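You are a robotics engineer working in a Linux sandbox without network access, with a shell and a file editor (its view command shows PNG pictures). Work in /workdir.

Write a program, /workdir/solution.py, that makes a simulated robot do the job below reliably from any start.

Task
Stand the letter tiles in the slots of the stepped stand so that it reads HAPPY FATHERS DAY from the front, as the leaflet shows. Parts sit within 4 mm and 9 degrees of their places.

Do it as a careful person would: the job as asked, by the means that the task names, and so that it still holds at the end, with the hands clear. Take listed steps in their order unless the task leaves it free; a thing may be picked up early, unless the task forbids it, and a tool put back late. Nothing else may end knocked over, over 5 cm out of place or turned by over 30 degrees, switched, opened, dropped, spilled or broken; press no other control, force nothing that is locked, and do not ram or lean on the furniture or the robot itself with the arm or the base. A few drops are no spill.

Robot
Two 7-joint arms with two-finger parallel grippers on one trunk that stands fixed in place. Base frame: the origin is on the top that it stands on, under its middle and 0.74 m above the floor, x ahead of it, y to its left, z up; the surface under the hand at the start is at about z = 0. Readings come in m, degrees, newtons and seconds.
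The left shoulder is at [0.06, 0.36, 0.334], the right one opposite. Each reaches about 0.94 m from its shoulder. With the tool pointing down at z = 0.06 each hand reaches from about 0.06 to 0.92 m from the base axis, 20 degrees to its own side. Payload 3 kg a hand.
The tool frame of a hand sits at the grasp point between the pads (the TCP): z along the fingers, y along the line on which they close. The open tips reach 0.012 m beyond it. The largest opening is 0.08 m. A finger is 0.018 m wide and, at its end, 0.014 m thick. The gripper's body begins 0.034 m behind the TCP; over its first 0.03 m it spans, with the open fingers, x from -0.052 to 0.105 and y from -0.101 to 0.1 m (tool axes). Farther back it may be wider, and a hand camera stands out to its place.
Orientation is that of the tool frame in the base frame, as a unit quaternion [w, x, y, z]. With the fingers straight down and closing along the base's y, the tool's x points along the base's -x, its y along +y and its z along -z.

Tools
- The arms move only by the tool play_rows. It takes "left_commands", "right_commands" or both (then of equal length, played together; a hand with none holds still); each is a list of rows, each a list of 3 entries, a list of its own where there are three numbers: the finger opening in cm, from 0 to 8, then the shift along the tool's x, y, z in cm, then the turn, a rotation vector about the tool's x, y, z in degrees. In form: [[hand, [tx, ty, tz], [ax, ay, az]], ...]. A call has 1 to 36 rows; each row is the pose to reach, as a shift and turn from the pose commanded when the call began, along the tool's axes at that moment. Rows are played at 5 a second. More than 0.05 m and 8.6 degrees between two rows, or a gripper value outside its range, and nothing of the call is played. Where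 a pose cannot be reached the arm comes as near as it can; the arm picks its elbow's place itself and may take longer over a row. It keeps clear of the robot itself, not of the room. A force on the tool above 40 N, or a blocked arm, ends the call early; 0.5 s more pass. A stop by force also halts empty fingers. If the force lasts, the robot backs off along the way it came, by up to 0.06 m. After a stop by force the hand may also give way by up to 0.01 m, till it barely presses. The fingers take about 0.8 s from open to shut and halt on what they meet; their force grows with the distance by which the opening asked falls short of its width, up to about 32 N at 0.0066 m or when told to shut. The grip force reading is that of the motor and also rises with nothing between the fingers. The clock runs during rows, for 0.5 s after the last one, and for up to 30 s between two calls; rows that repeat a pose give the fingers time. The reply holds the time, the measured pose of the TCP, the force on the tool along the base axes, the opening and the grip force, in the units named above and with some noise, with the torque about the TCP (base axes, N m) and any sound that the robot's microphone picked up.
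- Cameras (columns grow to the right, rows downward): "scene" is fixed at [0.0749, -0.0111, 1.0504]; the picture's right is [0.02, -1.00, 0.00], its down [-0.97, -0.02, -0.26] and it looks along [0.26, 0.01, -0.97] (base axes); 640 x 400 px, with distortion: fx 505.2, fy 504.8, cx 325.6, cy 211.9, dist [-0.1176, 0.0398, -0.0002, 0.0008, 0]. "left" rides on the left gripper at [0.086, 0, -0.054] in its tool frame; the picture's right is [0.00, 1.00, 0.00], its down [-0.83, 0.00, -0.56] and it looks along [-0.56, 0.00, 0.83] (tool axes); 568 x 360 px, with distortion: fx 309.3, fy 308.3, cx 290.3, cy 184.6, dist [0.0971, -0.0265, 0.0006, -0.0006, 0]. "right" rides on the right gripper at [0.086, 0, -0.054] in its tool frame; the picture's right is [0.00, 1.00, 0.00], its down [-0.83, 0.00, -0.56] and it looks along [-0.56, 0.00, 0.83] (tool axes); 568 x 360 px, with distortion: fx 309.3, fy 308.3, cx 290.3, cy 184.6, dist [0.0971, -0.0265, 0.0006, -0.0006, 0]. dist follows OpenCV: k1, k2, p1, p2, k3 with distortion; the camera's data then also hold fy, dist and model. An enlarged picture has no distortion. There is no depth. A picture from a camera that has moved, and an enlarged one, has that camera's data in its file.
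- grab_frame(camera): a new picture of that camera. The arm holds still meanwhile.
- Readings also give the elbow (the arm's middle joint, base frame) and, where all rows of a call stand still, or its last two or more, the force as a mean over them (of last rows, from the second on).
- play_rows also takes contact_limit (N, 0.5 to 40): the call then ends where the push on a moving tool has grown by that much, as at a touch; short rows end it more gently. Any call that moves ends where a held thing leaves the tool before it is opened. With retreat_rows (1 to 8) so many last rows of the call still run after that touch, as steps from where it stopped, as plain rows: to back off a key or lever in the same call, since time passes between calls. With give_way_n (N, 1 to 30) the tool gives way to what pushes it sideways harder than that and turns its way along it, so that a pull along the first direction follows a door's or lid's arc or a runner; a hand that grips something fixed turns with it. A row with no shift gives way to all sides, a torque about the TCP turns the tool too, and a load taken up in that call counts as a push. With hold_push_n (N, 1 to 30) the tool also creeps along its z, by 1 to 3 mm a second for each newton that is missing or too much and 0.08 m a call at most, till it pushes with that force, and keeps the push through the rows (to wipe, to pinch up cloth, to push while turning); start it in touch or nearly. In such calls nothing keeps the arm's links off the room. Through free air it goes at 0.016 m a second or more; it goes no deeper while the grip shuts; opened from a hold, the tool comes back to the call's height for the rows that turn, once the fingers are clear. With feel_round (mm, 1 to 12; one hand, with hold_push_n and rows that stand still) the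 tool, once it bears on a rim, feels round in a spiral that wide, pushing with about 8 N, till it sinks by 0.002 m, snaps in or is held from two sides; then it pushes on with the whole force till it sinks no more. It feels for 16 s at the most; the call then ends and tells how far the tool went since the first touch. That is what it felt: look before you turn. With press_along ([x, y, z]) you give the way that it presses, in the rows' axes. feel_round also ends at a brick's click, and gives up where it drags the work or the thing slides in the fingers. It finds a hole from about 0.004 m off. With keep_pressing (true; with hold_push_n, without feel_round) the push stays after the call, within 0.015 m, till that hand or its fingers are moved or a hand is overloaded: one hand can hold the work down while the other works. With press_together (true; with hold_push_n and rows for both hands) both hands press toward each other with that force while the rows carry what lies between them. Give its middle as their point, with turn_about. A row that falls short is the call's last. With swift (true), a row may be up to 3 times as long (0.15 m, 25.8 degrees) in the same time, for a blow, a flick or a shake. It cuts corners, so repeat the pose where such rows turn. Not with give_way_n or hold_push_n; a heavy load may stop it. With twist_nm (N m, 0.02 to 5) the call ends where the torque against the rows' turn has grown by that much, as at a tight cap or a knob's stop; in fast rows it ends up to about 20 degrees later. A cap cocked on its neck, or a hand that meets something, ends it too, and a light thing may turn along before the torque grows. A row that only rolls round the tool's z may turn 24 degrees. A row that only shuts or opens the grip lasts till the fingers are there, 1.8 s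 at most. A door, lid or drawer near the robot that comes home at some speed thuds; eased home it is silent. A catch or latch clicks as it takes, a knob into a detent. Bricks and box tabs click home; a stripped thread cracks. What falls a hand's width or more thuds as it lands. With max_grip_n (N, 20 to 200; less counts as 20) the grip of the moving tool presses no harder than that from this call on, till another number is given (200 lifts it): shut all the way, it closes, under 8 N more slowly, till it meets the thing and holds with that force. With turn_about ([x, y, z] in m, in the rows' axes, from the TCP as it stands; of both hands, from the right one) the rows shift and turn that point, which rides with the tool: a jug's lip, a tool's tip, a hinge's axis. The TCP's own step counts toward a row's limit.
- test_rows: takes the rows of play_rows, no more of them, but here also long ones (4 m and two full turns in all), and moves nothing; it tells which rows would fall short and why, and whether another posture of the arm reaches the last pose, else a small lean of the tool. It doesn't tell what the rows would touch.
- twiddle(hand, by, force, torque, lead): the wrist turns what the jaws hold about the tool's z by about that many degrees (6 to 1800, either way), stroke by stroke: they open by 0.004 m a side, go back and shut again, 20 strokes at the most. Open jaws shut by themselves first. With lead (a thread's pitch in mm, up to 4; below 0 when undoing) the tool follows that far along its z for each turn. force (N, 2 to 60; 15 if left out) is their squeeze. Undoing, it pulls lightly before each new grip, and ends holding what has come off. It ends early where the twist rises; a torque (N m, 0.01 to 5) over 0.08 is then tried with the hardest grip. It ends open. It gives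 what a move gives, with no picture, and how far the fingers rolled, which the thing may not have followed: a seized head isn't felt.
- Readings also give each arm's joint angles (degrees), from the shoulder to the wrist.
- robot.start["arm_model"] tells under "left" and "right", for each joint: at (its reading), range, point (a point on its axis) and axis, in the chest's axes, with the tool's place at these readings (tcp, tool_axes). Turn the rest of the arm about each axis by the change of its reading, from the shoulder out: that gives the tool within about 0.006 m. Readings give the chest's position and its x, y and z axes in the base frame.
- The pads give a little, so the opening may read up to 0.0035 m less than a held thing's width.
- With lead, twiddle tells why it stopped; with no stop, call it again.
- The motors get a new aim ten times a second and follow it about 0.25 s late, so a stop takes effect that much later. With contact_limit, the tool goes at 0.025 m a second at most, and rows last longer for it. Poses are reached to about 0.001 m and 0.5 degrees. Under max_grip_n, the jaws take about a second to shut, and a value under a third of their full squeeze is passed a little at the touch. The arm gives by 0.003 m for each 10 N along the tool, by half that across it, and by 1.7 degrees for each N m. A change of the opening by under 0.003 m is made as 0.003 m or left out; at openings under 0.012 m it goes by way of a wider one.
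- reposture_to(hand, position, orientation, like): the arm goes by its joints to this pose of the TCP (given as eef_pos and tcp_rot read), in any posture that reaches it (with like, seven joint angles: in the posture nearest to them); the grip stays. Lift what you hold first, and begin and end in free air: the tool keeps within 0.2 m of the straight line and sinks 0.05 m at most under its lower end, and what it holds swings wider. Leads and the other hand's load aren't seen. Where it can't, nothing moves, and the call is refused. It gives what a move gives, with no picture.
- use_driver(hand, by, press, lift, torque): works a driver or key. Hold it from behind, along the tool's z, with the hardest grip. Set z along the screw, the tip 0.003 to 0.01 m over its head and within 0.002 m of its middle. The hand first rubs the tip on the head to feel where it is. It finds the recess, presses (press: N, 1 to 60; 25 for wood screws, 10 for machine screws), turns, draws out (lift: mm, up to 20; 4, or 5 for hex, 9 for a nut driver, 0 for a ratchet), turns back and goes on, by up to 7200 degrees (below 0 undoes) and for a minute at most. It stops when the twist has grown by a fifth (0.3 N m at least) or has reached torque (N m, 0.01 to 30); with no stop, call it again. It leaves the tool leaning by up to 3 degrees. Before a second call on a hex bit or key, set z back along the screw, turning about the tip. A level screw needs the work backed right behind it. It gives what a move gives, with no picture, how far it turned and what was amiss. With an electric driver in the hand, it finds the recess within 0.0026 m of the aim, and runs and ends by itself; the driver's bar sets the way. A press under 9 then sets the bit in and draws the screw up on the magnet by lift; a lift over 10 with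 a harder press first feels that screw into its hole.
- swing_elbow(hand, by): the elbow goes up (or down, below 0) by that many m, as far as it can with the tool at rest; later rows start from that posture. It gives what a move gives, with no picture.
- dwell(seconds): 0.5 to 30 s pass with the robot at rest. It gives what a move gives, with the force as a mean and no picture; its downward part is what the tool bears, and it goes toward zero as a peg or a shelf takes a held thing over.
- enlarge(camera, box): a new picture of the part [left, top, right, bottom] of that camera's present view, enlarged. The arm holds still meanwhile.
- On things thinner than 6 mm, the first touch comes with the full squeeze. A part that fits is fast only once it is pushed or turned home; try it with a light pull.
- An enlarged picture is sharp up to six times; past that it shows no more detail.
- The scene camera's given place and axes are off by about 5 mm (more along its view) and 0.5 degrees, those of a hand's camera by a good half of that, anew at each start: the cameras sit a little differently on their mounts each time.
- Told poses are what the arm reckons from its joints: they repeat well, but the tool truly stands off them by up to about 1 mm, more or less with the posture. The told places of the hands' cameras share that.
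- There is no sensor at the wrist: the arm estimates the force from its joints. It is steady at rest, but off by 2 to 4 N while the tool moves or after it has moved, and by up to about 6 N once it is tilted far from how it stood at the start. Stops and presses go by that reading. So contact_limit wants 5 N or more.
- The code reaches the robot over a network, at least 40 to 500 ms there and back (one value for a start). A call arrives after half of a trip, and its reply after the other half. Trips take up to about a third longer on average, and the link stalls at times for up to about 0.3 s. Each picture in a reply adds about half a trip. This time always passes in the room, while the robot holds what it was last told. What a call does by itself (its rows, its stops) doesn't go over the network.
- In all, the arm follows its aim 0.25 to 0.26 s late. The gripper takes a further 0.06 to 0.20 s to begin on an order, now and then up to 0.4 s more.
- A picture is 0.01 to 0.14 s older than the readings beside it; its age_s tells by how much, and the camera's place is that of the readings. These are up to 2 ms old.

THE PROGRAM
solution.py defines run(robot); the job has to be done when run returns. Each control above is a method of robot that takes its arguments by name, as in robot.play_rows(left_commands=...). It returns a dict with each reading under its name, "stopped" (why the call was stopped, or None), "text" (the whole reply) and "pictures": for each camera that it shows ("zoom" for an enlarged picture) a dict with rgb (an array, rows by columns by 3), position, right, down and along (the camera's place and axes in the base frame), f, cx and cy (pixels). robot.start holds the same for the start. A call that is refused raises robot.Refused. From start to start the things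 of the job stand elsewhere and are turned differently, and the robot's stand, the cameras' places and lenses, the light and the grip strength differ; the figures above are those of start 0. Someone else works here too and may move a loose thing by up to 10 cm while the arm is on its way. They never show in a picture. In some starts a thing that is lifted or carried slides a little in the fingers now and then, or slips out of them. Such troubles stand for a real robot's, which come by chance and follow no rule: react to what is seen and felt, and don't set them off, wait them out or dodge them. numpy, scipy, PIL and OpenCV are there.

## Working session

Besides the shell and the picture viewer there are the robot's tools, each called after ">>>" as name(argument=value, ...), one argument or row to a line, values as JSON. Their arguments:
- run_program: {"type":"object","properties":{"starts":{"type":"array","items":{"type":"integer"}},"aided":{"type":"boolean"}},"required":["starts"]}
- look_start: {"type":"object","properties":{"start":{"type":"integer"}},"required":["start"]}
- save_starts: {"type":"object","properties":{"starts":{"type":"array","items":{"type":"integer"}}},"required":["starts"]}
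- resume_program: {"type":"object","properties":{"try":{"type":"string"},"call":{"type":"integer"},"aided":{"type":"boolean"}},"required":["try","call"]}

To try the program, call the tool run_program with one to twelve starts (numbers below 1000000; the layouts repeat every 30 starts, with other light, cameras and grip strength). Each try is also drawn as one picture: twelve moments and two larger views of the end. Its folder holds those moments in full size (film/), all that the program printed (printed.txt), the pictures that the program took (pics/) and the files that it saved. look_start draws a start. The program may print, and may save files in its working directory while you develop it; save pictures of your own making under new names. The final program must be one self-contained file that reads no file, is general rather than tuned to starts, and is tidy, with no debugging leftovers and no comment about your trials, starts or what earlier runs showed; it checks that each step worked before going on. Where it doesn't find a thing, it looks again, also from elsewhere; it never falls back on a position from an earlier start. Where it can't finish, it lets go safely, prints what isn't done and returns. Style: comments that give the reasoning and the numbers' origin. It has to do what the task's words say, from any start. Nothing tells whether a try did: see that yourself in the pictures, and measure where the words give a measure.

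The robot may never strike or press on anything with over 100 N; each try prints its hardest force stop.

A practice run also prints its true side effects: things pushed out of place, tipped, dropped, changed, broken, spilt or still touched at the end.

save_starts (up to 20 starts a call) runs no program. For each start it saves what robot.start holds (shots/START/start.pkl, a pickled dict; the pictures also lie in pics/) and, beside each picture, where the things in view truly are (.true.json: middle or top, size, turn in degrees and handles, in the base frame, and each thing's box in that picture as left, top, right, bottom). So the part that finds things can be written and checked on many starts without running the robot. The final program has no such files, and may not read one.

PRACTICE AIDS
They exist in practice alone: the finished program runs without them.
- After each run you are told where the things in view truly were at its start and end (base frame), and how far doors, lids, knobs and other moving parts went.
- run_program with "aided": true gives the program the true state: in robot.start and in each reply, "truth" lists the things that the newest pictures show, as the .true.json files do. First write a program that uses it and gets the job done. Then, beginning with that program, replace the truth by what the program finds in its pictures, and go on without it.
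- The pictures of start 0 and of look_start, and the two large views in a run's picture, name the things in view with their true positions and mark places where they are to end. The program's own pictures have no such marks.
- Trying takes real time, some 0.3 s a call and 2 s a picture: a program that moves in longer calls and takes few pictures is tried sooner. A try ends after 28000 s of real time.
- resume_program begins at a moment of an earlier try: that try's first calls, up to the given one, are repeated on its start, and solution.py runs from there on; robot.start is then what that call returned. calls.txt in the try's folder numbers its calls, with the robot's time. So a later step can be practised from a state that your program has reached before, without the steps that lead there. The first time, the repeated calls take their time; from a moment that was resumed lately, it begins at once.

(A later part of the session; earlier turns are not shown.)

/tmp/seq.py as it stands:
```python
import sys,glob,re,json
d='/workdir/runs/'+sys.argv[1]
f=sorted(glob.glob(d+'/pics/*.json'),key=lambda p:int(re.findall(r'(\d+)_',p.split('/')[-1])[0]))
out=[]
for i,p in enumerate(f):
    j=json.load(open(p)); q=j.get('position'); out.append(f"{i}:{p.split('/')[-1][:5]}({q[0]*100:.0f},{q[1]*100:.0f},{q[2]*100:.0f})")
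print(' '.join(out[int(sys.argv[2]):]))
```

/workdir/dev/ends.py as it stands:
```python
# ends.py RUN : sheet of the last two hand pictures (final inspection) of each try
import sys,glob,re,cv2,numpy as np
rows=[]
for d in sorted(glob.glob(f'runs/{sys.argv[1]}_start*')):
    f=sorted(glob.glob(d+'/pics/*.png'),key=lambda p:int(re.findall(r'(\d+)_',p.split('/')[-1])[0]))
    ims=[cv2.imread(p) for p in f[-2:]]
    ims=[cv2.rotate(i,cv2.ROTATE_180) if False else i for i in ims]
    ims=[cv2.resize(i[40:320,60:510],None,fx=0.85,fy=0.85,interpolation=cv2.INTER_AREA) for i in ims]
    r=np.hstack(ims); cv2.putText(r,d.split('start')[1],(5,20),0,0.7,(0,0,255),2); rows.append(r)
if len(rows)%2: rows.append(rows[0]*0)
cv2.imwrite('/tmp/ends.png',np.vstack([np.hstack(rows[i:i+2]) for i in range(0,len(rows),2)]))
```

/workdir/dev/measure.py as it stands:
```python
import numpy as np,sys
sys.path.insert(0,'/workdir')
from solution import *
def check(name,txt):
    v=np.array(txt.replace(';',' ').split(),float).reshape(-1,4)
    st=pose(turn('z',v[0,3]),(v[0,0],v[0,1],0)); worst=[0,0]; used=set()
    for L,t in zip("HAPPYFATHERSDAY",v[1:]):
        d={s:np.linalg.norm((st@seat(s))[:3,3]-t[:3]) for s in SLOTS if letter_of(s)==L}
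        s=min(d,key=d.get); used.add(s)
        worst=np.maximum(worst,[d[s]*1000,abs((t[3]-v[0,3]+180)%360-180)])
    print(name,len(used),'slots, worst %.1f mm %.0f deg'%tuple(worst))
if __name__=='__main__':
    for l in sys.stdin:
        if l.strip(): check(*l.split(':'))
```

>>> run_program(
  starts=[312,313,314,315,316,317,318,319,320,321,322,323],
  aided=false,
)

```text
start 312: the program ran to its end; ended at 895 s after 438 calls; force stops 0; side effects: none; picture: runs/044_start312/film.png
truly, at the start (base frame, m): letter stand middle [0.367, 0.083, 0.039], turned -177.0 degrees; letter tile middle [0.25, 0.218, 0.027], turned -90.0 degrees; letter tile middle [0.335, -0.301, 0.027], turned -90.0 degrees; letter tile middle [0.42, 0.311, 0.027], turned -90.0 degrees; letter tile middle [0.25, -0.27, 0.027], turned -90.0 degrees; letter tile middle [0.25, 0.28, 0.027], turned -90.0 degrees; letter tile middle [0.25, -0.208, 0.027], turned -90.0 degrees; letter tile middle [0.335, 0.218, 0.027], turned -90.0 degrees; letter tile middle [0.335, -0.239, 0.027], turned -90.0 degrees; letter tile middle [0.335, 0.28, 0.027], turned -90.0 degrees; letter tile middle [0.42, -0.239, 0.027], turned -90.0 degrees; letter tile middle [0.335, 0.342, 0.027], turned -90.0 degrees; letter tile middle [0.25, -0.332, 0.027], turned -90.0 degrees; letter tile middle [0.42, 0.249, 0.027], turned -90.0 degrees; letter tile middle [0.25, 0.342, 0.027], turned -90.0 degrees; letter tile middle [0.42, -0.301, 0.027], turned -90.0 degrees
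truly, at the end (base frame, m): letter stand middle [0.367, 0.083, 0.039], turned -177.0 degrees; letter tile middle [0.367, 0.092, 0.061], turned -177.0 degrees; letter tile middle [0.447, 0.096, 0.061], turned -177.0 degrees; letter tile middle [0.369, 0.046, 0.089], turned -177.0 degrees; letter tile middle [0.329, 0.044, 0.089], turned -178.0 degrees; letter tile middle [0.289, 0.041, 0.089], turned -177.0 degrees; letter tile middle [0.486, 0.098, 0.061], turned -177.0 degrees; letter tile middle [0.364, 0.138, 0.033], turned -177.0 degrees; letter tile middle [0.406, 0.094, 0.061], turned -177.0 degrees; letter tile middle [0.448, 0.05, 0.089], turned -177.0 degrees; letter tile middle [0.326, 0.089, 0.061], turned -177.0 degrees; letter tile middle [0.287, 0.087, 0.061], turned -177.0 degrees; letter tile middle [0.247, 0.085, 0.061], turned -177.0 degrees; letter tile middle [0.404, 0.139, 0.033], turned -177.0 degrees; letter tile middle [0.409, 0.048, 0.089], turned -177.0 degrees; letter tile middle [0.324, 0.135, 0.033], turned -177.0 degrees
The stand reads HAPPY FATHERS DAY

start 313: the program ran to its end; ended at 837 s after 442 calls; force stops 0; side effects: none; picture: runs/044_start313/film.png
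truly, at the start (base frame, m): letter stand middle [0.336, 0.011, 0.039], turned -98.0 degrees; letter tile middle [0.25, 0.218, 0.027], turned -90.0 degrees; letter tile middle [0.335, -0.301, 0.027], turned -90.0 degrees; letter tile middle [0.42, 0.311, 0.027], turned -90.0 degrees; letter tile middle [0.25, -0.27, 0.027], turned -90.0 degrees; letter tile middle [0.25, 0.28, 0.027], turned -90.0 degrees; letter tile middle [0.25, -0.208, 0.027], turned -90.0 degrees; letter tile middle [0.335, 0.218, 0.027], turned -90.0 degrees; letter tile middle [0.335, -0.239, 0.027], turned -90.0 degrees; letter tile middle [0.335, 0.28, 0.027], turned -90.0 degrees; letter tile middle [0.42, -0.239, 0.027], turned -90.0 degrees; letter tile middle [0.335, 0.342, 0.027], turned -90.0 degrees; letter tile middle [0.25, -0.332, 0.027], turned -90.0 degrees; letter tile middle [0.42, 0.249, 0.027], turned -90.0 degrees; letter tile middle [0.25, 0.342, 0.027], turned -90.0 degrees; letter tile middle [0.42, -0.301, 0.027], turned -90.0 degrees
truly, at the end (base frame, m): letter stand middle [0.336, 0.011, 0.039], turned -98.0 degrees; letter tile middle [0.328, 0.013, 0.061], turned -98.0 degrees; letter tile middle [0.339, 0.092, 0.061], turned -98.0 degrees; letter tile middle [0.368, -0.033, 0.089], turned -98.0 degrees; letter tile middle [0.374, 0.006, 0.089], turned -98.0 degrees; letter tile middle [0.363, -0.074, 0.089], turned -98.0 degrees; letter tile middle [0.344, 0.131, 0.061], turned -98.0 degrees; letter tile middle [0.282, 0.018, 0.033], turned -98.0 degrees; letter tile middle [0.334, 0.051, 0.061], turned -98.0 degrees; letter tile middle [0.384, 0.085, 0.089], turned -98.0 degrees; letter tile middle [0.323, -0.028, 0.061], turned -98.0 degrees; letter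 tile middle [0.317, -0.067, 0.061], turned -98.0 degrees; letter tile middle [0.311, -0.107, 0.061], turned -98.0 degrees; letter tile middle [0.288, 0.058, 0.033], turned -98.0 degrees; letter tile middle [0.379, 0.045, 0.089], turned -98.0 degrees; letter tile middle [0.277, -0.021, 0.033], turned -98.0 degrees
The stand reads HAPPY FATHERS DAY

start 314: the program ran to its end; ended at 760 s after 436 calls; force stops 0; side effects: none; picture: runs/044_start314/film.png
truly, at the start (base frame, m): letter stand middle [0.368, 0.005, 0.039], turned -85.0 degrees; letter tile middle [0.25, 0.218, 0.027], turned -90.0 degrees; letter tile middle [0.335, -0.301, 0.027], turned -90.0 degrees; letter tile middle [0.42, 0.311, 0.027], turned -90.0 degrees; letter tile middle [0.25, -0.27, 0.027], turned -90.0 degrees; letter tile middle [0.25, 0.28, 0.027], turned -90.0 degrees; letter tile middle [0.25, -0.208, 0.027], turned -90.0 degrees; letter tile middle [0.335, 0.218, 0.027], turned -90.0 degrees; letter tile middle [0.335, -0.239, 0.027], turned -90.0 degrees; letter tile middle [0.335, 0.28, 0.027], turned -90.0 degrees; letter tile middle [0.42, -0.239, 0.027], turned -90.0 degrees; letter tile middle [0.335, 0.342, 0.027], turned -90.0 degrees; letter tile middle [0.25, -0.332, 0.027], turned -90.0 degrees; letter tile middle [0.42, 0.249, 0.027], turned -90.0 degrees; letter tile middle [0.25, 0.342, 0.027], turned -90.0 degrees; letter tile middle [0.42, -0.301, 0.027], turned -90.0 degrees
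truly, at the end (base frame, m): letter stand middle [0.368, 0.005, 0.039], turned -85.0 degrees; letter tile middle [0.4, 0.088, 0.089], turned -85.0 degrees; letter tile middle [0.354, 0.084, 0.061], turned -85.0 degrees; letter tile middle [0.41, -0.032, 0.089], turned -86.0 degrees; letter tile middle [0.407, 0.007, 0.089], turned -85.0 degrees; letter tile middle [0.413, -0.072, 0.089], turned -86.0 degrees; letter tile middle [0.351, 0.124, 0.061], turned -86.0 degrees; letter tile middle [0.314, 0.001, 0.033], turned -85.0 degrees; letter tile middle [0.357, 0.044, 0.061], turned -86.0 degrees; letter tile middle [0.36, 0.004, 0.061], turned -86.0 degrees; letter tile middle [0.364, -0.036, 0.061], turned -85.0 degrees; letter tile middle [0.367, -0.075, 0.061], turned -86.0 degrees; letter tile middle [0.369, -0.115, 0.061], turned -85.0 degrees; letter tile middle [0.311, 0.041, 0.033], turned -85.0 degrees; letter tile middle [0.403, 0.048, 0.089], turned -85.0 degrees; letter tile middle [0.318, -0.04, 0.033], turned -86.0 degrees
The stand reads HAPPY FATHERS DAY

start 315: the program ran to its end; ended at 1097 s after 531 calls; force stops 0; side effects: none; picture: runs/044_start315/film.png
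truly, at the start (base frame, m): letter stand middle [0.336, -0.001, 0.039], turned 53.0 degrees; letter tile middle [0.25, 0.218, 0.027], turned -90.0 degrees; letter tile middle [0.335, -0.301, 0.027], turned -90.0 degrees; letter tile middle [0.42, 0.311, 0.027], turned -90.0 degrees; letter tile middle [0.25, -0.27, 0.027], turned -90.0 degrees; letter tile middle [0.25, 0.28, 0.027], turned -90.0 degrees; letter tile middle [0.25, -0.208, 0.027], turned -90.0 degrees; letter tile middle [0.335, 0.218, 0.027], turned -90.0 degrees; letter tile middle [0.335, -0.239, 0.027], turned -90.0 degrees; letter tile middle [0.335, 0.28, 0.027], turned -90.0 degrees; letter tile middle [0.42, -0.239, 0.027], turned -90.0 degrees; letter tile middle [0.335, 0.342, 0.027], turned -90.0 degrees; letter tile middle [0.25, -0.332, 0.027], turned -90.0 degrees; letter tile middle [0.42, 0.249, 0.027], turned -90.0 degrees; letter tile middle [0.25, 0.342, 0.027], turned -90.0 degrees; letter tile middle [0.42, -0.301, 0.027], turned -90.0 degrees
truly, at the end (base frame, m): letter stand middle [0.336, -0.001, 0.039], turned 53.0 degrees; letter tile middle [0.258, -0.042, 0.089], turned 53.0 degrees; letter tile middle [0.379, -0.033, 0.033], turned 53.0 degrees; letter tile middle [0.33, 0.054, 0.089], turned 53.0 degrees; letter tile middle [0.306, 0.022, 0.089], turned 53.0 degrees; letter tile middle [0.404, -0.001, 0.033], turned 53.0 degrees; letter tile middle [0.27, -0.101, 0.061], turned 52.0 degrees; letter tile middle [0.294, -0.07, 0.061], turned 53.0 degrees; letter tile middle [0.319, -0.037, 0.061], turned 53.0 degrees; letter tile middle [0.342, -0.006, 0.061], turned 53.0 degrees; letter tile middle [0.367, 0.026, 0.061], turned 52.0 degrees; letter tile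 middle [0.391, 0.058, 0.061], turned 53.0 degrees; letter tile middle [0.415, 0.09, 0.061], turned 53.0 degrees; letter tile middle [0.355, -0.065, 0.033], turned 53.0 degrees; letter tile middle [0.282, -0.01, 0.089], turned 53.0 degrees; letter tile middle [0.354, 0.086, 0.089], turned 53.0 degrees
FATHERS, letter 2: the tile left the fingers
The stand reads HAPPY FATHERS DAY

start 316: the program ran to its end; ended at 876 s after 455 calls; force stops 0; side effects: none; picture: runs/044_start316/film.png
truly, at the start (base frame, m): letter stand middle [0.309, -0.042, 0.039], turned -140.0 degrees; letter tile middle [0.25, 0.168, 0.027], turned -90.0 degrees; letter tile middle [0.335, -0.351, 0.027], turned -90.0 degrees; letter tile middle [0.42, 0.261, 0.027], turned -90.0 degrees; letter tile middle [0.25, -0.32, 0.027], turned -90.0 degrees; letter tile middle [0.25, 0.23, 0.027], turned -90.0 degrees; letter tile middle [0.25, -0.258, 0.027], turned -90.0 degrees; letter tile middle [0.335, 0.168, 0.027], turned -90.0 degrees; letter tile middle [0.335, -0.289, 0.027], turned -90.0 degrees; letter tile middle [0.335, 0.23, 0.027], turned -90.0 degrees; letter tile middle [0.42, -0.289, 0.027], turned -90.0 degrees; letter tile middle [0.335, 0.292, 0.027], turned -90.0 degrees; letter tile middle [0.25, -0.382, 0.027], turned -90.0 degrees; letter tile middle [0.42, 0.199, 0.027], turned -90.0 degrees; letter tile middle [0.25, 0.292, 0.027], turned -90.0 degrees; letter tile middle [0.42, -0.351, 0.027], turned -90.0 degrees
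truly, at the end (base frame, m): letter stand middle [0.309, -0.042, 0.039], turned -140.0 degrees; letter tile middle [0.395, -0.019, 0.089], turned -140.0 degrees; letter tile middle [0.365, 0.016, 0.061], turned -140.0 degrees; letter tile middle [0.303, -0.096, 0.089], turned -140.0 degrees; letter tile middle [0.334, -0.07, 0.089], turned -140.0 degrees; letter tile middle [0.273, -0.122, 0.089], turned -139.0 degrees; letter tile middle [0.396, 0.041, 0.061], turned -140.0 degrees; letter tile middle [0.275, 0.0, 0.033], turned -140.0 degrees; letter tile middle [0.335, -0.01, 0.061], turned -140.0 degrees; letter tile middle [0.304, -0.035, 0.061], turned -140.0 degrees; letter tile middle [0.273, -0.061, 0.061], turned -141.0 degrees; letter tile middle [0.243, -0.087, 0.061], turned -140.0 degrees; letter tile middle [0.212, -0.113, 0.061], turned -139.0 degrees; letter tile middle [0.305, 0.025, 0.033], turned -140.0 degrees; letter tile middle [0.364, -0.045, 0.089], turned -140.0 degrees; letter tile middle [0.244, -0.025, 0.033], turned -141.0 degrees
The stand reads HAPPY FATHERS DAY

start 317: the program ran to its end; ended at 862 s after 493 calls; force stops 0; side effects: none; picture: runs/044_start317/film.png
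truly, at the start (base frame, m): letter stand middle [0.363, -0.046, 0.039], turned 70.0 degrees; letter tile middle [0.25, 0.168, 0.027], turned -90.0 degrees; letter tile middle [0.335, -0.351, 0.027], turned -90.0 degrees; letter tile middle [0.42, 0.261, 0.027], turned -90.0 degrees; letter tile middle [0.25, -0.32, 0.027], turned -90.0 degrees; letter tile middle [0.25, 0.23, 0.027], turned -90.0 degrees; letter tile middle [0.25, -0.258, 0.027], turned -90.0 degrees; letter tile middle [0.335, 0.168, 0.027], turned -90.0 degrees; letter tile middle [0.335, -0.289, 0.027], turned -90.0 degrees; letter tile middle [0.335, 0.23, 0.027], turned -90.0 degrees; letter tile middle [0.42, -0.289, 0.027], turned -90.0 degrees; letter tile middle [0.335, 0.292, 0.027], turned -90.0 degrees; letter tile middle [0.25, -0.382, 0.027], turned -90.0 degrees; letter tile middle [0.42, 0.199, 0.027], turned -90.0 degrees; letter tile middle [0.25, 0.292, 0.027], turned -90.0 degrees; letter tile middle [0.42, -0.351, 0.027], turned -90.0 degrees
truly, at the end (base frame, m): letter stand middle [0.363, -0.046, 0.039], turned 70.0 degrees; letter tile middle [0.3, -0.107, 0.089], turned 70.0 degrees; letter tile middle [0.414, -0.065, 0.033], turned 70.0 degrees; letter tile middle [0.342, 0.006, 0.089], turned 70.0 degrees; letter tile middle [0.328, -0.032, 0.089], turned 70.0 degrees; letter tile middle [0.428, -0.027, 0.033], turned 69.0 degrees; letter tile middle [0.329, -0.161, 0.061], turned 69.0 degrees; letter tile middle [0.343, -0.123, 0.061], turned 69.0 degrees; letter tile middle [0.357, -0.085, 0.061], turned 69.0 degrees; letter tile middle [0.371, -0.049, 0.061], turned 69.0 degrees; letter tile middle [0.384, -0.011, 0.061], turned 70.0 degrees; letter tile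 middle [0.399, 0.026, 0.061], turned 70.0 degrees; letter tile middle [0.413, 0.064, 0.061], turned 70.0 degrees; letter tile middle [0.399, -0.102, 0.033], turned 70.0 degrees; letter tile middle [0.314, -0.07, 0.089], turned 70.0 degrees; letter tile middle [0.356, 0.043, 0.089], turned 69.0 degrees
The stand reads HAPPY FATHERS DAY

start 318: the program ran to its end; ended at 831 s after 445 calls; force stops 0; side effects: none; picture: runs/044_start318/film.png
truly, at the start (base frame, m): letter stand middle [0.326, 0.014, 0.039], turned -96.0 degrees; letter tile middle [0.25, 0.218, 0.027], turned -90.0 degrees; letter tile middle [0.335, -0.301, 0.027], turned -90.0 degrees; letter tile middle [0.42, 0.311, 0.027], turned -90.0 degrees; letter tile middle [0.25, -0.27, 0.027], turned -90.0 degrees; letter tile middle [0.25, 0.28, 0.027], turned -90.0 degrees; letter tile middle [0.25, -0.208, 0.027], turned -90.0 degrees; letter tile middle [0.335, 0.218, 0.027], turned -90.0 degrees; letter tile middle [0.335, -0.239, 0.027], turned -90.0 degrees; letter tile middle [0.335, 0.28, 0.027], turned -90.0 degrees; letter tile middle [0.42, -0.239, 0.027], turned -90.0 degrees; letter tile middle [0.335, 0.342, 0.027], turned -90.0 degrees; letter tile middle [0.25, -0.332, 0.027], turned -90.0 degrees; letter tile middle [0.42, 0.249, 0.027], turned -90.0 degrees; letter tile middle [0.25, 0.342, 0.027], turned -90.0 degrees; letter tile middle [0.42, -0.301, 0.027], turned -90.0 degrees
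truly, at the end (base frame, m): letter stand middle [0.326, 0.014, 0.039], turned -96.0 degrees; letter tile middle [0.373, 0.089, 0.089], turned -96.0 degrees; letter tile middle [0.327, 0.094, 0.061], turned -96.0 degrees; letter tile middle [0.359, -0.03, 0.089], turned -96.0 degrees; letter tile middle [0.364, 0.009, 0.089], turned -96.0 degrees; letter tile middle [0.355, -0.07, 0.089], turned -96.0 degrees; letter tile middle [0.332, 0.134, 0.061], turned -96.0 degrees; letter tile middle [0.273, 0.019, 0.033], turned -96.0 degrees; letter tile middle [0.322, 0.055, 0.061], turned -97.0 degrees; letter tile middle [0.318, 0.015, 0.061], turned -96.0 degrees; letter tile middle [0.314, -0.025, 0.061], turned -96.0 degrees; letter tile middle [0.309, -0.065, 0.061], turned -96.0 degrees; letter tile middle [0.305, -0.105, 0.061], turned -96.0 degrees; letter tile middle [0.277, 0.059, 0.033], turned -97.0 degrees; letter tile middle [0.369, 0.049, 0.089], turned -96.0 degrees; letter tile middle [0.268, -0.02, 0.033], turned -96.0 degrees
The stand reads HAPPY FATHERS DAY

start 319: the program ran to its end; ended at 750 s after 450 calls; force stops 0; side effects: none; picture: runs/044_start319/film.png
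truly, at the start (base frame, m): letter stand middle [0.321, -0.006, 0.039], turned -82.0 degrees; letter tile middle [0.25, 0.218, 0.027], turned -90.0 degrees; letter tile middle [0.335, -0.301, 0.027], turned -90.0 degrees; letter tile middle [0.42, 0.311, 0.027], turned -90.0 degrees; letter tile middle [0.25, -0.27, 0.027], turned -90.0 degrees; letter tile middle [0.25, 0.28, 0.027], turned -90.0 degrees; letter tile middle [0.25, -0.208, 0.027], turned -90.0 degrees; letter tile middle [0.335, 0.218, 0.027], turned -90.0 degrees; letter tile middle [0.335, -0.239, 0.027], turned -90.0 degrees; letter tile middle [0.335, 0.28, 0.027], turned -90.0 degrees; letter tile middle [0.42, -0.239, 0.027], turned -90.0 degrees; letter tile middle [0.335, 0.342, 0.027], turned -90.0 degrees; letter tile middle [0.25, -0.332, 0.027], turned -90.0 degrees; letter tile middle [0.42, 0.249, 0.027], turned -90.0 degrees; letter tile middle [0.25, 0.342, 0.027], turned -90.0 degrees; letter tile middle [0.42, -0.301, 0.027], turned -90.0 degrees
truly, at the end (base frame, m): letter stand middle [0.321, -0.006, 0.039], turned -82.0 degrees; letter tile middle [0.313, -0.006, 0.061], turned -83.0 degrees; letter tile middle [0.303, 0.073, 0.061], turned -82.0 degrees; letter tile middle [0.363, -0.04, 0.089], turned -82.0 degrees; letter tile middle [0.359, -0.001, 0.089], turned -82.0 degrees; letter tile middle [0.369, -0.08, 0.089], turned -82.0 degrees; letter tile middle [0.297, 0.113, 0.061], turned -82.0 degrees; letter tile middle [0.268, -0.013, 0.033], turned -82.0 degrees; letter tile middle [0.308, 0.033, 0.061], turned -82.0 degrees; letter tile middle [0.348, 0.079, 0.089], turned -82.0 degrees; letter tile middle [0.318, -0.046, 0.061], turned -83.0 degrees;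 letter tile middle [0.323, -0.086, 0.061], turned -83.0 degrees; letter tile middle [0.328, -0.126, 0.061], turned -82.0 degrees; letter tile middle [0.262, 0.028, 0.033], turned -82.0 degrees; letter tile middle [0.353, 0.039, 0.089], turned -83.0 degrees; letter tile middle [0.273, -0.053, 0.033], turned -82.0 degrees
The stand reads HAPPY FATHERS DAY

start 320: the program ran to its end; ended at 739 s after 449 calls; force stops 0; side effects: none; picture: runs/044_start320/film.png
truly, at the start (base frame, m): letter stand middle [0.278, 0.043, 0.039], turned -8.0 degrees; letter tile middle [0.25, 0.218, 0.027], turned -90.0 degrees; letter tile middle [0.335, -0.301, 0.027], turned -90.0 degrees; letter tile middle [0.42, 0.311, 0.027], turned -90.0 degrees; letter tile middle [0.25, -0.27, 0.027], turned -90.0 degrees; letter tile middle [0.25, 0.28, 0.027], turned -90.0 degrees; letter tile middle [0.25, -0.208, 0.027], turned -90.0 degrees; letter tile middle [0.335, 0.218, 0.027], turned -90.0 degrees; letter tile middle [0.335, -0.239, 0.027], turned -90.0 degrees; letter tile middle [0.335, 0.28, 0.027], turned -90.0 degrees; letter tile middle [0.42, -0.239, 0.027], turned -90.0 degrees; letter tile middle [0.335, 0.342, 0.027], turned -90.0 degrees; letter tile middle [0.25, -0.332, 0.027], turned -90.0 degrees; letter tile middle [0.42, 0.249, 0.027], turned -90.0 degrees; letter tile middle [0.25, 0.342, 0.027], turned -90.0 degrees; letter tile middle [0.42, -0.301, 0.027], turned -90.0 degrees
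truly, at the end (base frame, m): letter stand middle [0.278, 0.043, 0.039], turned -8.0 degrees; letter tile middle [0.204, 0.092, 0.089], turned -8.0 degrees; letter tile middle [0.199, 0.047, 0.061], turned -8.0 degrees; letter tile middle [0.323, 0.075, 0.089], turned -8.0 degrees; letter tile middle [0.283, 0.08, 0.089], turned -8.0 degrees; letter tile middle [0.311, -0.016, 0.033], turned -8.0 degrees; letter tile middle [0.159, 0.051, 0.061], turned -8.0 degrees; letter tile middle [0.271, -0.01, 0.033], turned -8.0 degrees; letter tile middle [0.237, 0.041, 0.061], turned -8.0 degrees; letter tile middle [0.277, 0.035, 0.061], turned -8.0 degrees; letter tile middle [0.317, 0.03, 0.061], turned -8.0 degrees; letter tile middle [0.356, 0.024, 0.061], turned -8.0 degrees; letter tile middle [0.396, 0.019, 0.061], turned -8.0 degrees; letter tile middle [0.232, -0.005, 0.033], turned -8.0 degrees; letter tile middle [0.244, 0.086, 0.089], turned -8.0 degrees; letter tile middle [0.362, 0.07, 0.089], turned -8.0 degrees
The stand reads HAPPY FATHERS DAY

start 321: the program ran to its end; ended at 887 s after 502 calls; force stops 0; side effects: none; picture: runs/044_start321/film.png
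truly, at the start (base frame, m): letter stand middle [0.348, 0.069, 0.039], turned 141.0 degrees; letter tile middle [0.25, 0.268, 0.027], turned -90.0 degrees; letter tile middle [0.335, -0.251, 0.027], turned -90.0 degrees; letter tile middle [0.42, 0.361, 0.027], turned -90.0 degrees; letter tile middle [0.25, -0.22, 0.027], turned -90.0 degrees; letter tile middle [0.25, 0.33, 0.027], turned -90.0 degrees; letter tile middle [0.25, -0.158, 0.027], turned -90.0 degrees; letter tile middle [0.335, 0.268, 0.027], turned -90.0 degrees; letter tile middle [0.335, -0.189, 0.027], turned -90.0 degrees; letter tile middle [0.335, 0.33, 0.027], turned -90.0 degrees; letter tile middle [0.42, -0.189, 0.027], turned -90.0 degrees; letter tile middle [0.335, 0.392, 0.027], turned -90.0 degrees; letter tile middle [0.25, -0.282, 0.027], turned -90.0 degrees; letter tile middle [0.42, 0.299, 0.027], turned -90.0 degrees; letter tile middle [0.25, 0.392, 0.027], turned -90.0 degrees; letter tile middle [0.42, -0.251, 0.027], turned -90.0 degrees
truly, at the end (base frame, m): letter stand middle [0.348, 0.069, 0.039], turned 141.0 degrees; letter tile middle [0.387, -0.011, 0.089], turned 141.0 degrees; letter tile middle [0.416, 0.025, 0.061], turned 142.0 degrees; letter tile middle [0.324, 0.039, 0.089], turned 141.0 degrees; letter tile middle [0.293, 0.065, 0.089], turned 141.0 degrees; letter tile middle [0.262, 0.089, 0.089], turned 141.0 degrees; letter tile middle [0.447, 0.0, 0.061], turned 142.0 degrees; letter tile middle [0.383, 0.111, 0.033], turned 141.0 degrees; letter tile middle [0.384, 0.05, 0.061], turned 141.0 degrees; letter tile middle [0.354, 0.075, 0.061], turned 141.0 degrees; letter tile middle [0.322, 0.099, 0.061], turned 141.0 degrees; letter tile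 middle [0.291, 0.125, 0.061], turned 141.0 degrees; letter tile middle [0.26, 0.15, 0.061], turned 142.0 degrees; letter tile middle [0.413, 0.086, 0.033], turned 141.0 degrees; letter tile middle [0.355, 0.014, 0.089], turned 141.0 degrees; letter tile middle [0.351, 0.136, 0.033], turned 141.0 degrees
The stand reads HAPPY FATHERS DAY

start 322: the program ran to its end; ended at 1064 s after 527 calls; force stops 0; side effects: none; picture: runs/044_start322/film.png
truly, at the start (base frame, m): letter stand middle [0.343, 0.039, 0.039], turned 82.0 degrees; letter tile middle [0.2, 0.268, 0.027], turned -90.0 degrees; letter tile middle [0.285, -0.251, 0.027], turned -90.0 degrees; letter tile middle [0.37, 0.361, 0.027], turned -90.0 degrees; letter tile middle [0.2, -0.22, 0.027], turned -90.0 degrees; letter tile middle [0.2, 0.33, 0.027], turned -90.0 degrees; letter tile middle [0.2, -0.158, 0.027], turned -90.0 degrees; letter tile middle [0.285, 0.268, 0.027], turned -90.0 degrees; letter tile middle [0.285, -0.189, 0.027], turned -90.0 degrees; letter tile middle [0.285, 0.33, 0.027], turned -90.0 degrees; letter tile middle [0.37, -0.189, 0.027], turned -90.0 degrees; letter tile middle [0.285, 0.392, 0.027], turned -90.0 degrees; letter tile middle [0.2, -0.282, 0.027], turned -90.0 degrees; letter tile middle [0.37, 0.299, 0.027], turned -90.0 degrees; letter tile middle [0.2, 0.392, 0.027], turned -90.0 degrees; letter tile middle [0.37, -0.251, 0.027], turned -90.0 degrees
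truly, at the end (base frame, m): letter stand middle [0.343, 0.038, 0.039], turned 82.0 degrees; letter tile middle [0.294, -0.035, 0.089], turned 81.0 degrees; letter tile middle [0.34, -0.043, 0.061], turned 82.0 degrees; letter tile middle [0.312, 0.083, 0.089], turned 82.0 degrees; letter tile middle [0.306, 0.044, 0.089], turned 81.0 degrees; letter tile middle [0.317, 0.122, 0.089], turned 81.0 degrees; letter tile middle [0.334, -0.081, 0.061], turned 82.0 degrees; letter tile middle [0.3, 0.004, 0.089], turned 82.0 degrees; letter tile middle [0.346, -0.002, 0.061], turned 81.0 degrees; letter tile middle [0.351, 0.037, 0.061], turned 82.0 degrees; letter tile middle [0.357, 0.077, 0.061], turned 81.0 degrees; letter tile middle [0.363, 0.116, 0.061], turned 81.0 degrees; letter tile middle [0.368, 0.156, 0.061], turned 81.0 degrees; letter tile middle [0.391, -0.009, 0.033], turned 82.0 degrees; letter tile middle [0.397, 0.03, 0.033], turned 81.0 degrees; letter tile middle [0.402, 0.071, 0.033], turned 82.0 degrees
FATHERS, letter 2: the A needs another grip
The stand reads HAPPY FATHERS DAY

start 323: the program ran to its end; ended at 957 s after 463 calls; force stops 0; side effects: none; picture: runs/044_start323/film.png
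truly, at the start (base frame, m): letter stand middle [0.241, 0.05, 0.039], turned -104.0 degrees; letter tile middle [0.2, 0.268, 0.027], turned -90.0 degrees; letter tile middle [0.285, -0.251, 0.027], turned -90.0 degrees; letter tile middle [0.37, 0.361, 0.027], turned -90.0 degrees; letter tile middle [0.2, -0.22, 0.027], turned -90.0 degrees; letter tile middle [0.2, 0.33, 0.027], turned -90.0 degrees; letter tile middle [0.2, -0.158, 0.027], turned -90.0 degrees; letter tile middle [0.285, 0.268, 0.027], turned -90.0 degrees; letter tile middle [0.285, -0.189, 0.027], turned -90.0 degrees; letter tile middle [0.285, 0.33, 0.027], turned -90.0 degrees; letter tile middle [0.37, -0.189, 0.027], turned -90.0 degrees; letter tile middle [0.285, 0.392, 0.027], turned -90.0 degrees; letter tile middle [0.2, -0.282, 0.027], turned -90.0 degrees; letter tile middle [0.37, 0.299, 0.027], turned -90.0 degrees; letter tile middle [0.2, 0.392, 0.027], turned -90.0 degrees; letter tile middle [0.37, -0.251, 0.027], turned -90.0 degrees
truly, at the end (base frame, m): letter stand middle [0.241, 0.05, 0.039], turned -104.0 degrees; letter tile middle [0.297, 0.117, 0.089], turned -104.0 degrees; letter tile middle [0.288, 0.079, 0.089], turned -105.0 degrees; letter tile middle [0.278, 0.04, 0.089], turned -104.0 degrees; letter tile middle [0.269, 0.002, 0.089], turned -104.0 degrees; letter tile middle [0.259, -0.037, 0.089], turned -104.0 degrees; letter tile middle [0.263, 0.168, 0.061], turned -104.0 degrees; letter tile middle [0.254, 0.129, 0.061], turned -104.0 degrees; letter tile middle [0.244, 0.09, 0.061], turned -104.0 degrees; letter tile middle [0.234, 0.052, 0.061], turned -104.0 degrees; letter tile middle [0.224, 0.013, 0.061], turned -104.0 degrees; letter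 tile middle [0.214, -0.026, 0.061], turned -104.0 degrees; letter tile middle [0.205, -0.065, 0.061], turned -104.0 degrees; letter tile middle [0.199, 0.101, 0.033], turned -104.0 degrees; letter tile middle [0.189, 0.063, 0.033], turned -104.0 degrees; letter tile middle [0.179, 0.024, 0.033], turned -104.0 degrees
The stand reads HAPPY FATHERS DAY
```

```bash
cd /workdir && python dev/ends.py 044 && python dev/measure.py <<'EOF'
312: 0.367 0.083 0.039 -177; 0.367 0.092 0.061 -177; 0.447 0.096 0.061 -177; 0.369 0.046 0.089 -177; 0.329 0.044 0.089 -178; 0.289 0.041 0.089 -177; 0.486 0.098 0.061 -177; 0.364 0.138 0.033 -177; 0.406 0.094 0.061 -177; 0.448 0.05 0.089 -177; 0.326 0.089 0.061 -177; 0.287 0.087 0.061 -177; 0.247 0.085 0.061 -177; 0.404 0.139 0.033 -177; 0.409 0.048 0.089 -177; 0.324 0.135 0.033 -177
313: 0.336 0.011 0.039 -98; 0.328 0.013 0.061 -98; 0.339 0.092 0.061 -98; 0.368 -0.033 0.089 -98; 0.374 0.006 0.089 -98; 0.363 -0.074 0.089 -98; 0.344 0.131 0.061 -98; 0.282 0.018 0.033 -98; 0.334 0.051 0.061 -98; 0.384 0.085 0.089 -98; 0.323 -0.028 0.061 -98; 0.317 -0.067 0.061 -98; 0.311 -0.107 0.061 -98; 0.288 0.058 0.033 -98; 0.379 0.045 0.089 -98; 0.277 -0.021 0.033 -98
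314: 0.368 0.005 0.039 -85; 0.4 0.088 0.089 -85; 0.354 0.084 0.061 -85; 0.41 -0.032 0.089 -86; 0.407 0.007 0.089 -85; 0.413 -0.072 0.089 -86; 0.351 0.124 0.061 -86; 0.314 0.001 0.033 -85; 0.357 0.044 0.061 -86; 0.36 0.004 0.061 -86; 0.364 -0.036 0.061 -85; 0.367 -0.075 0.061 -86; 0.369 -0.115 0.061 -85; 0.311 0.041 0.033 -85; 0.403 0.048 0.089 -85; 0.318 -0.04 0.033 -86
315: 0.336 -0.001 0.039 53; 0.258 -0.042 0.089 53; 0.379 -0.033 0.033 53; 0.33 0.054 0.089 53; 0.306 0.022 0.089 53; 0.404 -0.001 0.033 53; 0.27 -0.101 0.061 52; 0.294 -0.07 0.061 53; 0.319 -0.037 0.061 53; 0.342 -0.006 0.061 53; 0.367 0.026 0.061 52; 0.391 0.058 0.061 53; 0.415 0.09 0.061 53; 0.355 -0.065 0.033 53; 0.282 -0.01 0.089 53; 0.354 0.086 0.089 53
316: 0.309 -0.042 0.039 -140; 0.395 -0.019 0.089 -140; 0.365 0.016 0.061 -140; 0.303 -0.096 0.089 -140; 0.334 -0.07 0.089 -140; 0.273 -0.122 0.089 -139; 0.396 0.041 0.061 -140; 0.275 0.0 0.033 -140; 0.335 -0.01 0.061 -140; 0.304 -0.035 0.061 -140; 0.273 -0.061 0.061 -141; 0.243 -0.087 0.061 -140; 0.212 -0.113 0.061 -139; 0.305 0.025 0.033 -140; 0.364 -0.045 0.089 -140; 0.244 -0.025 0.033 -141
317: 0.363 -0.046 0.039 70; 0.3 -0.107 0.089 70; 0.414 -0.065 0.033 70; 0.342 0.006 0.089 70; 0.328 -0.032 0.089 70; 0.428 -0.027 0.033 69; 0.329 -0.161 0.061 69; 0.343 -0.123 0.061 69; 0.357 -0.085 0.061 69; 0.371 -0.049 0.061 69; 0.384 -0.011 0.061 70; 0.399 0.026 0.061 70; 0.413 0.064 0.061 70; 0.399 -0.102 0.033 70; 0.314 -0.07 0.089 70; 0.356 0.043 0.089 69
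318: 0.326 0.014 0.039 -96; 0.373 0.089 0.089 -96; 0.327 0.094 0.061 -96; 0.359 -0.03 0.089 -96; 0.364 0.009 0.089 -96; 0.355 -0.07 0.089 -96; 0.332 0.134 0.061 -96; 0.273 0.019 0.033 -96; 0.322 0.055 0.061 -97; 0.318 0.015 0.061 -96; 0.314 -0.025 0.061 -96; 0.309 -0.065 0.061 -96; 0.305 -0.105 0.061 -96; 0.277 0.059 0.033 -97; 0.369 0.049 0.089 -96; 0.268 -0.02 0.033 -96
319: 0.321 -0.006 0.039 -82; 0.313 -0.006 0.061 -83; 0.303 0.073 0.061 -82; 0.363 -0.04 0.089 -82; 0.359 -0.001 0.089 -82; 0.369 -0.08 0.089 -82; 0.297 0.113 0.061 -82; 0.268 -0.013 0.033 -82; 0.308 0.033 0.061 -82; 0.348 0.079 0.089 -82; 0.318 -0.046 0.061 -83; 0.323 -0.086 0.061 -83; 0.328 -0.126 0.061 -82; 0.262 0.028 0.033 -82; 0.353 0.039 0.089 -83; 0.273 -0.053 0.033 -82
320: 0.278 0.043 0.039 -8; 0.204 0.092 0.089 -8; 0.199 0.047 0.061 -8; 0.323 0.075 0.089 -8; 0.283 0.08 0.089 -8; 0.311 -0.016 0.033 -8; 0.159 0.051 0.061 -8; 0.271 -0.01 0.033 -8; 0.237 0.041 0.061 -8; 0.277 0.035 0.061 -8; 0.317 0.03 0.061 -8; 0.356 0.024 0.061 -8; 0.396 0.019 0.061 -8; 0.232 -0.005 0.033 -8; 0.244 0.086 0.089 -8; 0.362 0.07 0.089 -8
321: 0.348 0.069 0.039 141; 0.387 -0.011 0.089 141; 0.416 0.025 0.061 142; 0.324 0.039 0.089 141; 0.293 0.065 0.089 141; 0.262 0.089 0.089 141; 0.447 0.0 0.061 142; 0.383 0.111 0.033 141; 0.384 0.05 0.061 141; 0.354 0.075 0.061 141; 0.322 0.099 0.061 141; 0.291 0.125 0.061 141; 0.26 0.15 0.061 142; 0.413 0.086 0.033 141; 0.355 0.014 0.089 141; 0.351 0.136 0.033 141
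322: 0.343 0.038 0.039 82; 0.294 -0.035 0.089 81; 0.34 -0.043 0.061 82; 0.312 0.083 0.089 82; 0.306 0.044 0.089 81; 0.317 0.122 0.089 81; 0.334 -0.081 0.061 82; 0.3 0.004 0.089 82; 0.346 -0.002 0.061 81; 0.351 0.037 0.061 82; 0.357 0.077 0.061 81; 0.363 0.116 0.061 81; 0.368 0.156 0.061 81; 0.391 -0.009 0.033 82; 0.397 0.03 0.033 81; 0.402 0.071 0.033 82
323: 0.241 0.05 0.039 -104; 0.297 0.117 0.089 -104; 0.288 0.079 0.089 -105; 0.278 0.04 0.089 -104; 0.269 0.002 0.089 -104; 0.259 -0.037 0.089 -104; 0.263 0.168 0.061 -104; 0.254 0.129 0.061 -104; 0.244 0.09 0.061 -104; 0.234 0.052 0.061 -104; 0.224 0.013 0.061 -104; 0.214 -0.026 0.061 -104; 0.205 -0.065 0.061 -104; 0.199 0.101 0.033 -104; 0.189 0.063 0.033 -104; 0.179 0.024 0.033 -104
EOF
md5sum solution.py runs/042_start300/solution.py runs/044_start323/solution.py; python /tmp/seq.py 044_start322 55
```

```text
312 15 slots, worst 1.2 mm 1 deg
313 15 slots, worst 0.9 mm 0 deg
314 15 slots, worst 1.7 mm 1 deg
315 15 slots, worst 1.0 mm 1 deg
316 15 slots, worst 1.4 mm 1 deg
317 15 slots, worst 1.7 mm 1 deg
318 15 slots, worst 1.4 mm 1 deg
319 15 slots, worst 1.9 mm 1 deg
320 15 slots, worst 1.6 mm 0 deg
321 15 slots, worst 1.4 mm 1 deg
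322 15 slots, worst 1.1 mm 1 deg
323 15 slots, worst 1.5 mm 1 deg
193ea26e47d87750120313de0a8a5446  solution.py
193ea26e47d87750120313de0a8a5446  runs/042_start300/solution.py
193ea26e47d87750120313de0a8a5446  runs/044_start323/solution.py
55:354_l(28,17,18) 56:358_l(48,14,21) 57:368_l(29,-35,15) 58:377_l(29,-19,20) 59:385_l(33,-10,26) 60:389_l(33,-10,18) 61:393_l(33,-10,23) 62:407_r(29,43,15) 63:416_r(34,-6,21) 64:419_r(34,-6,14) 65:423_r(34,-6,19) 66:431_r(29,48,17) 67:439_r(35,3,23) 68:442_r(35,3,16) 69:447_r(35,3,20) 70:450_r(45,10,23) 71:458_r(28,30,16) 72:466_r(48,-2,22) 73:470_r(48,-2,12) 74:475_r(48,-2,17) 75:488_l(28,-25,16) 76:496_l(49,6,22) 77:501_l(49,6,12) 78:506_l(49,6,17) 79:522_r(30,39,13) 80:533_r(49,21,10) 81:537_r(49,21,13) 82:551_l(41,36,18) 83:559_l(47,2,24) 84:563_l(47,2,14) 85:567_l(47,2,20) 86:570_l(47,-4,24) 87:574_l(48,8,24)
```

View /tmp/ends.png

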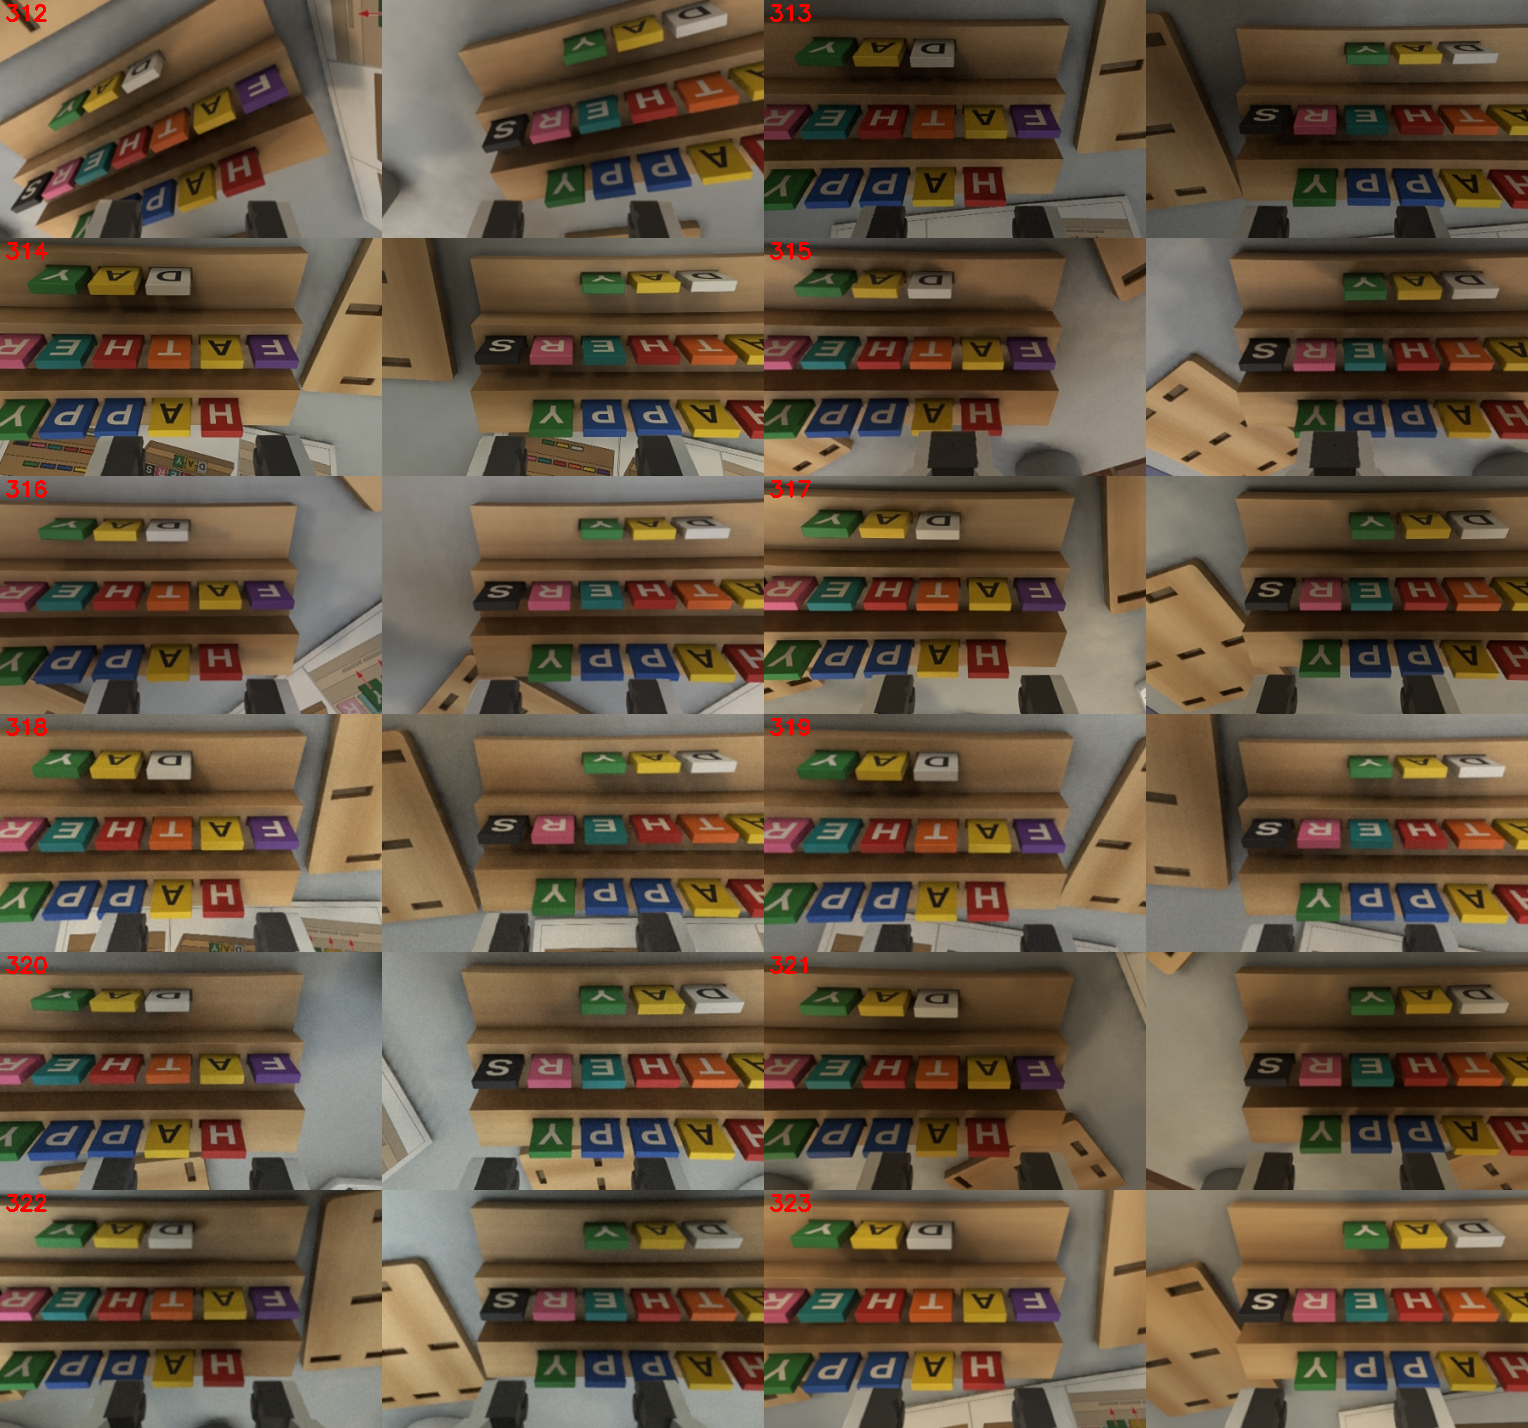

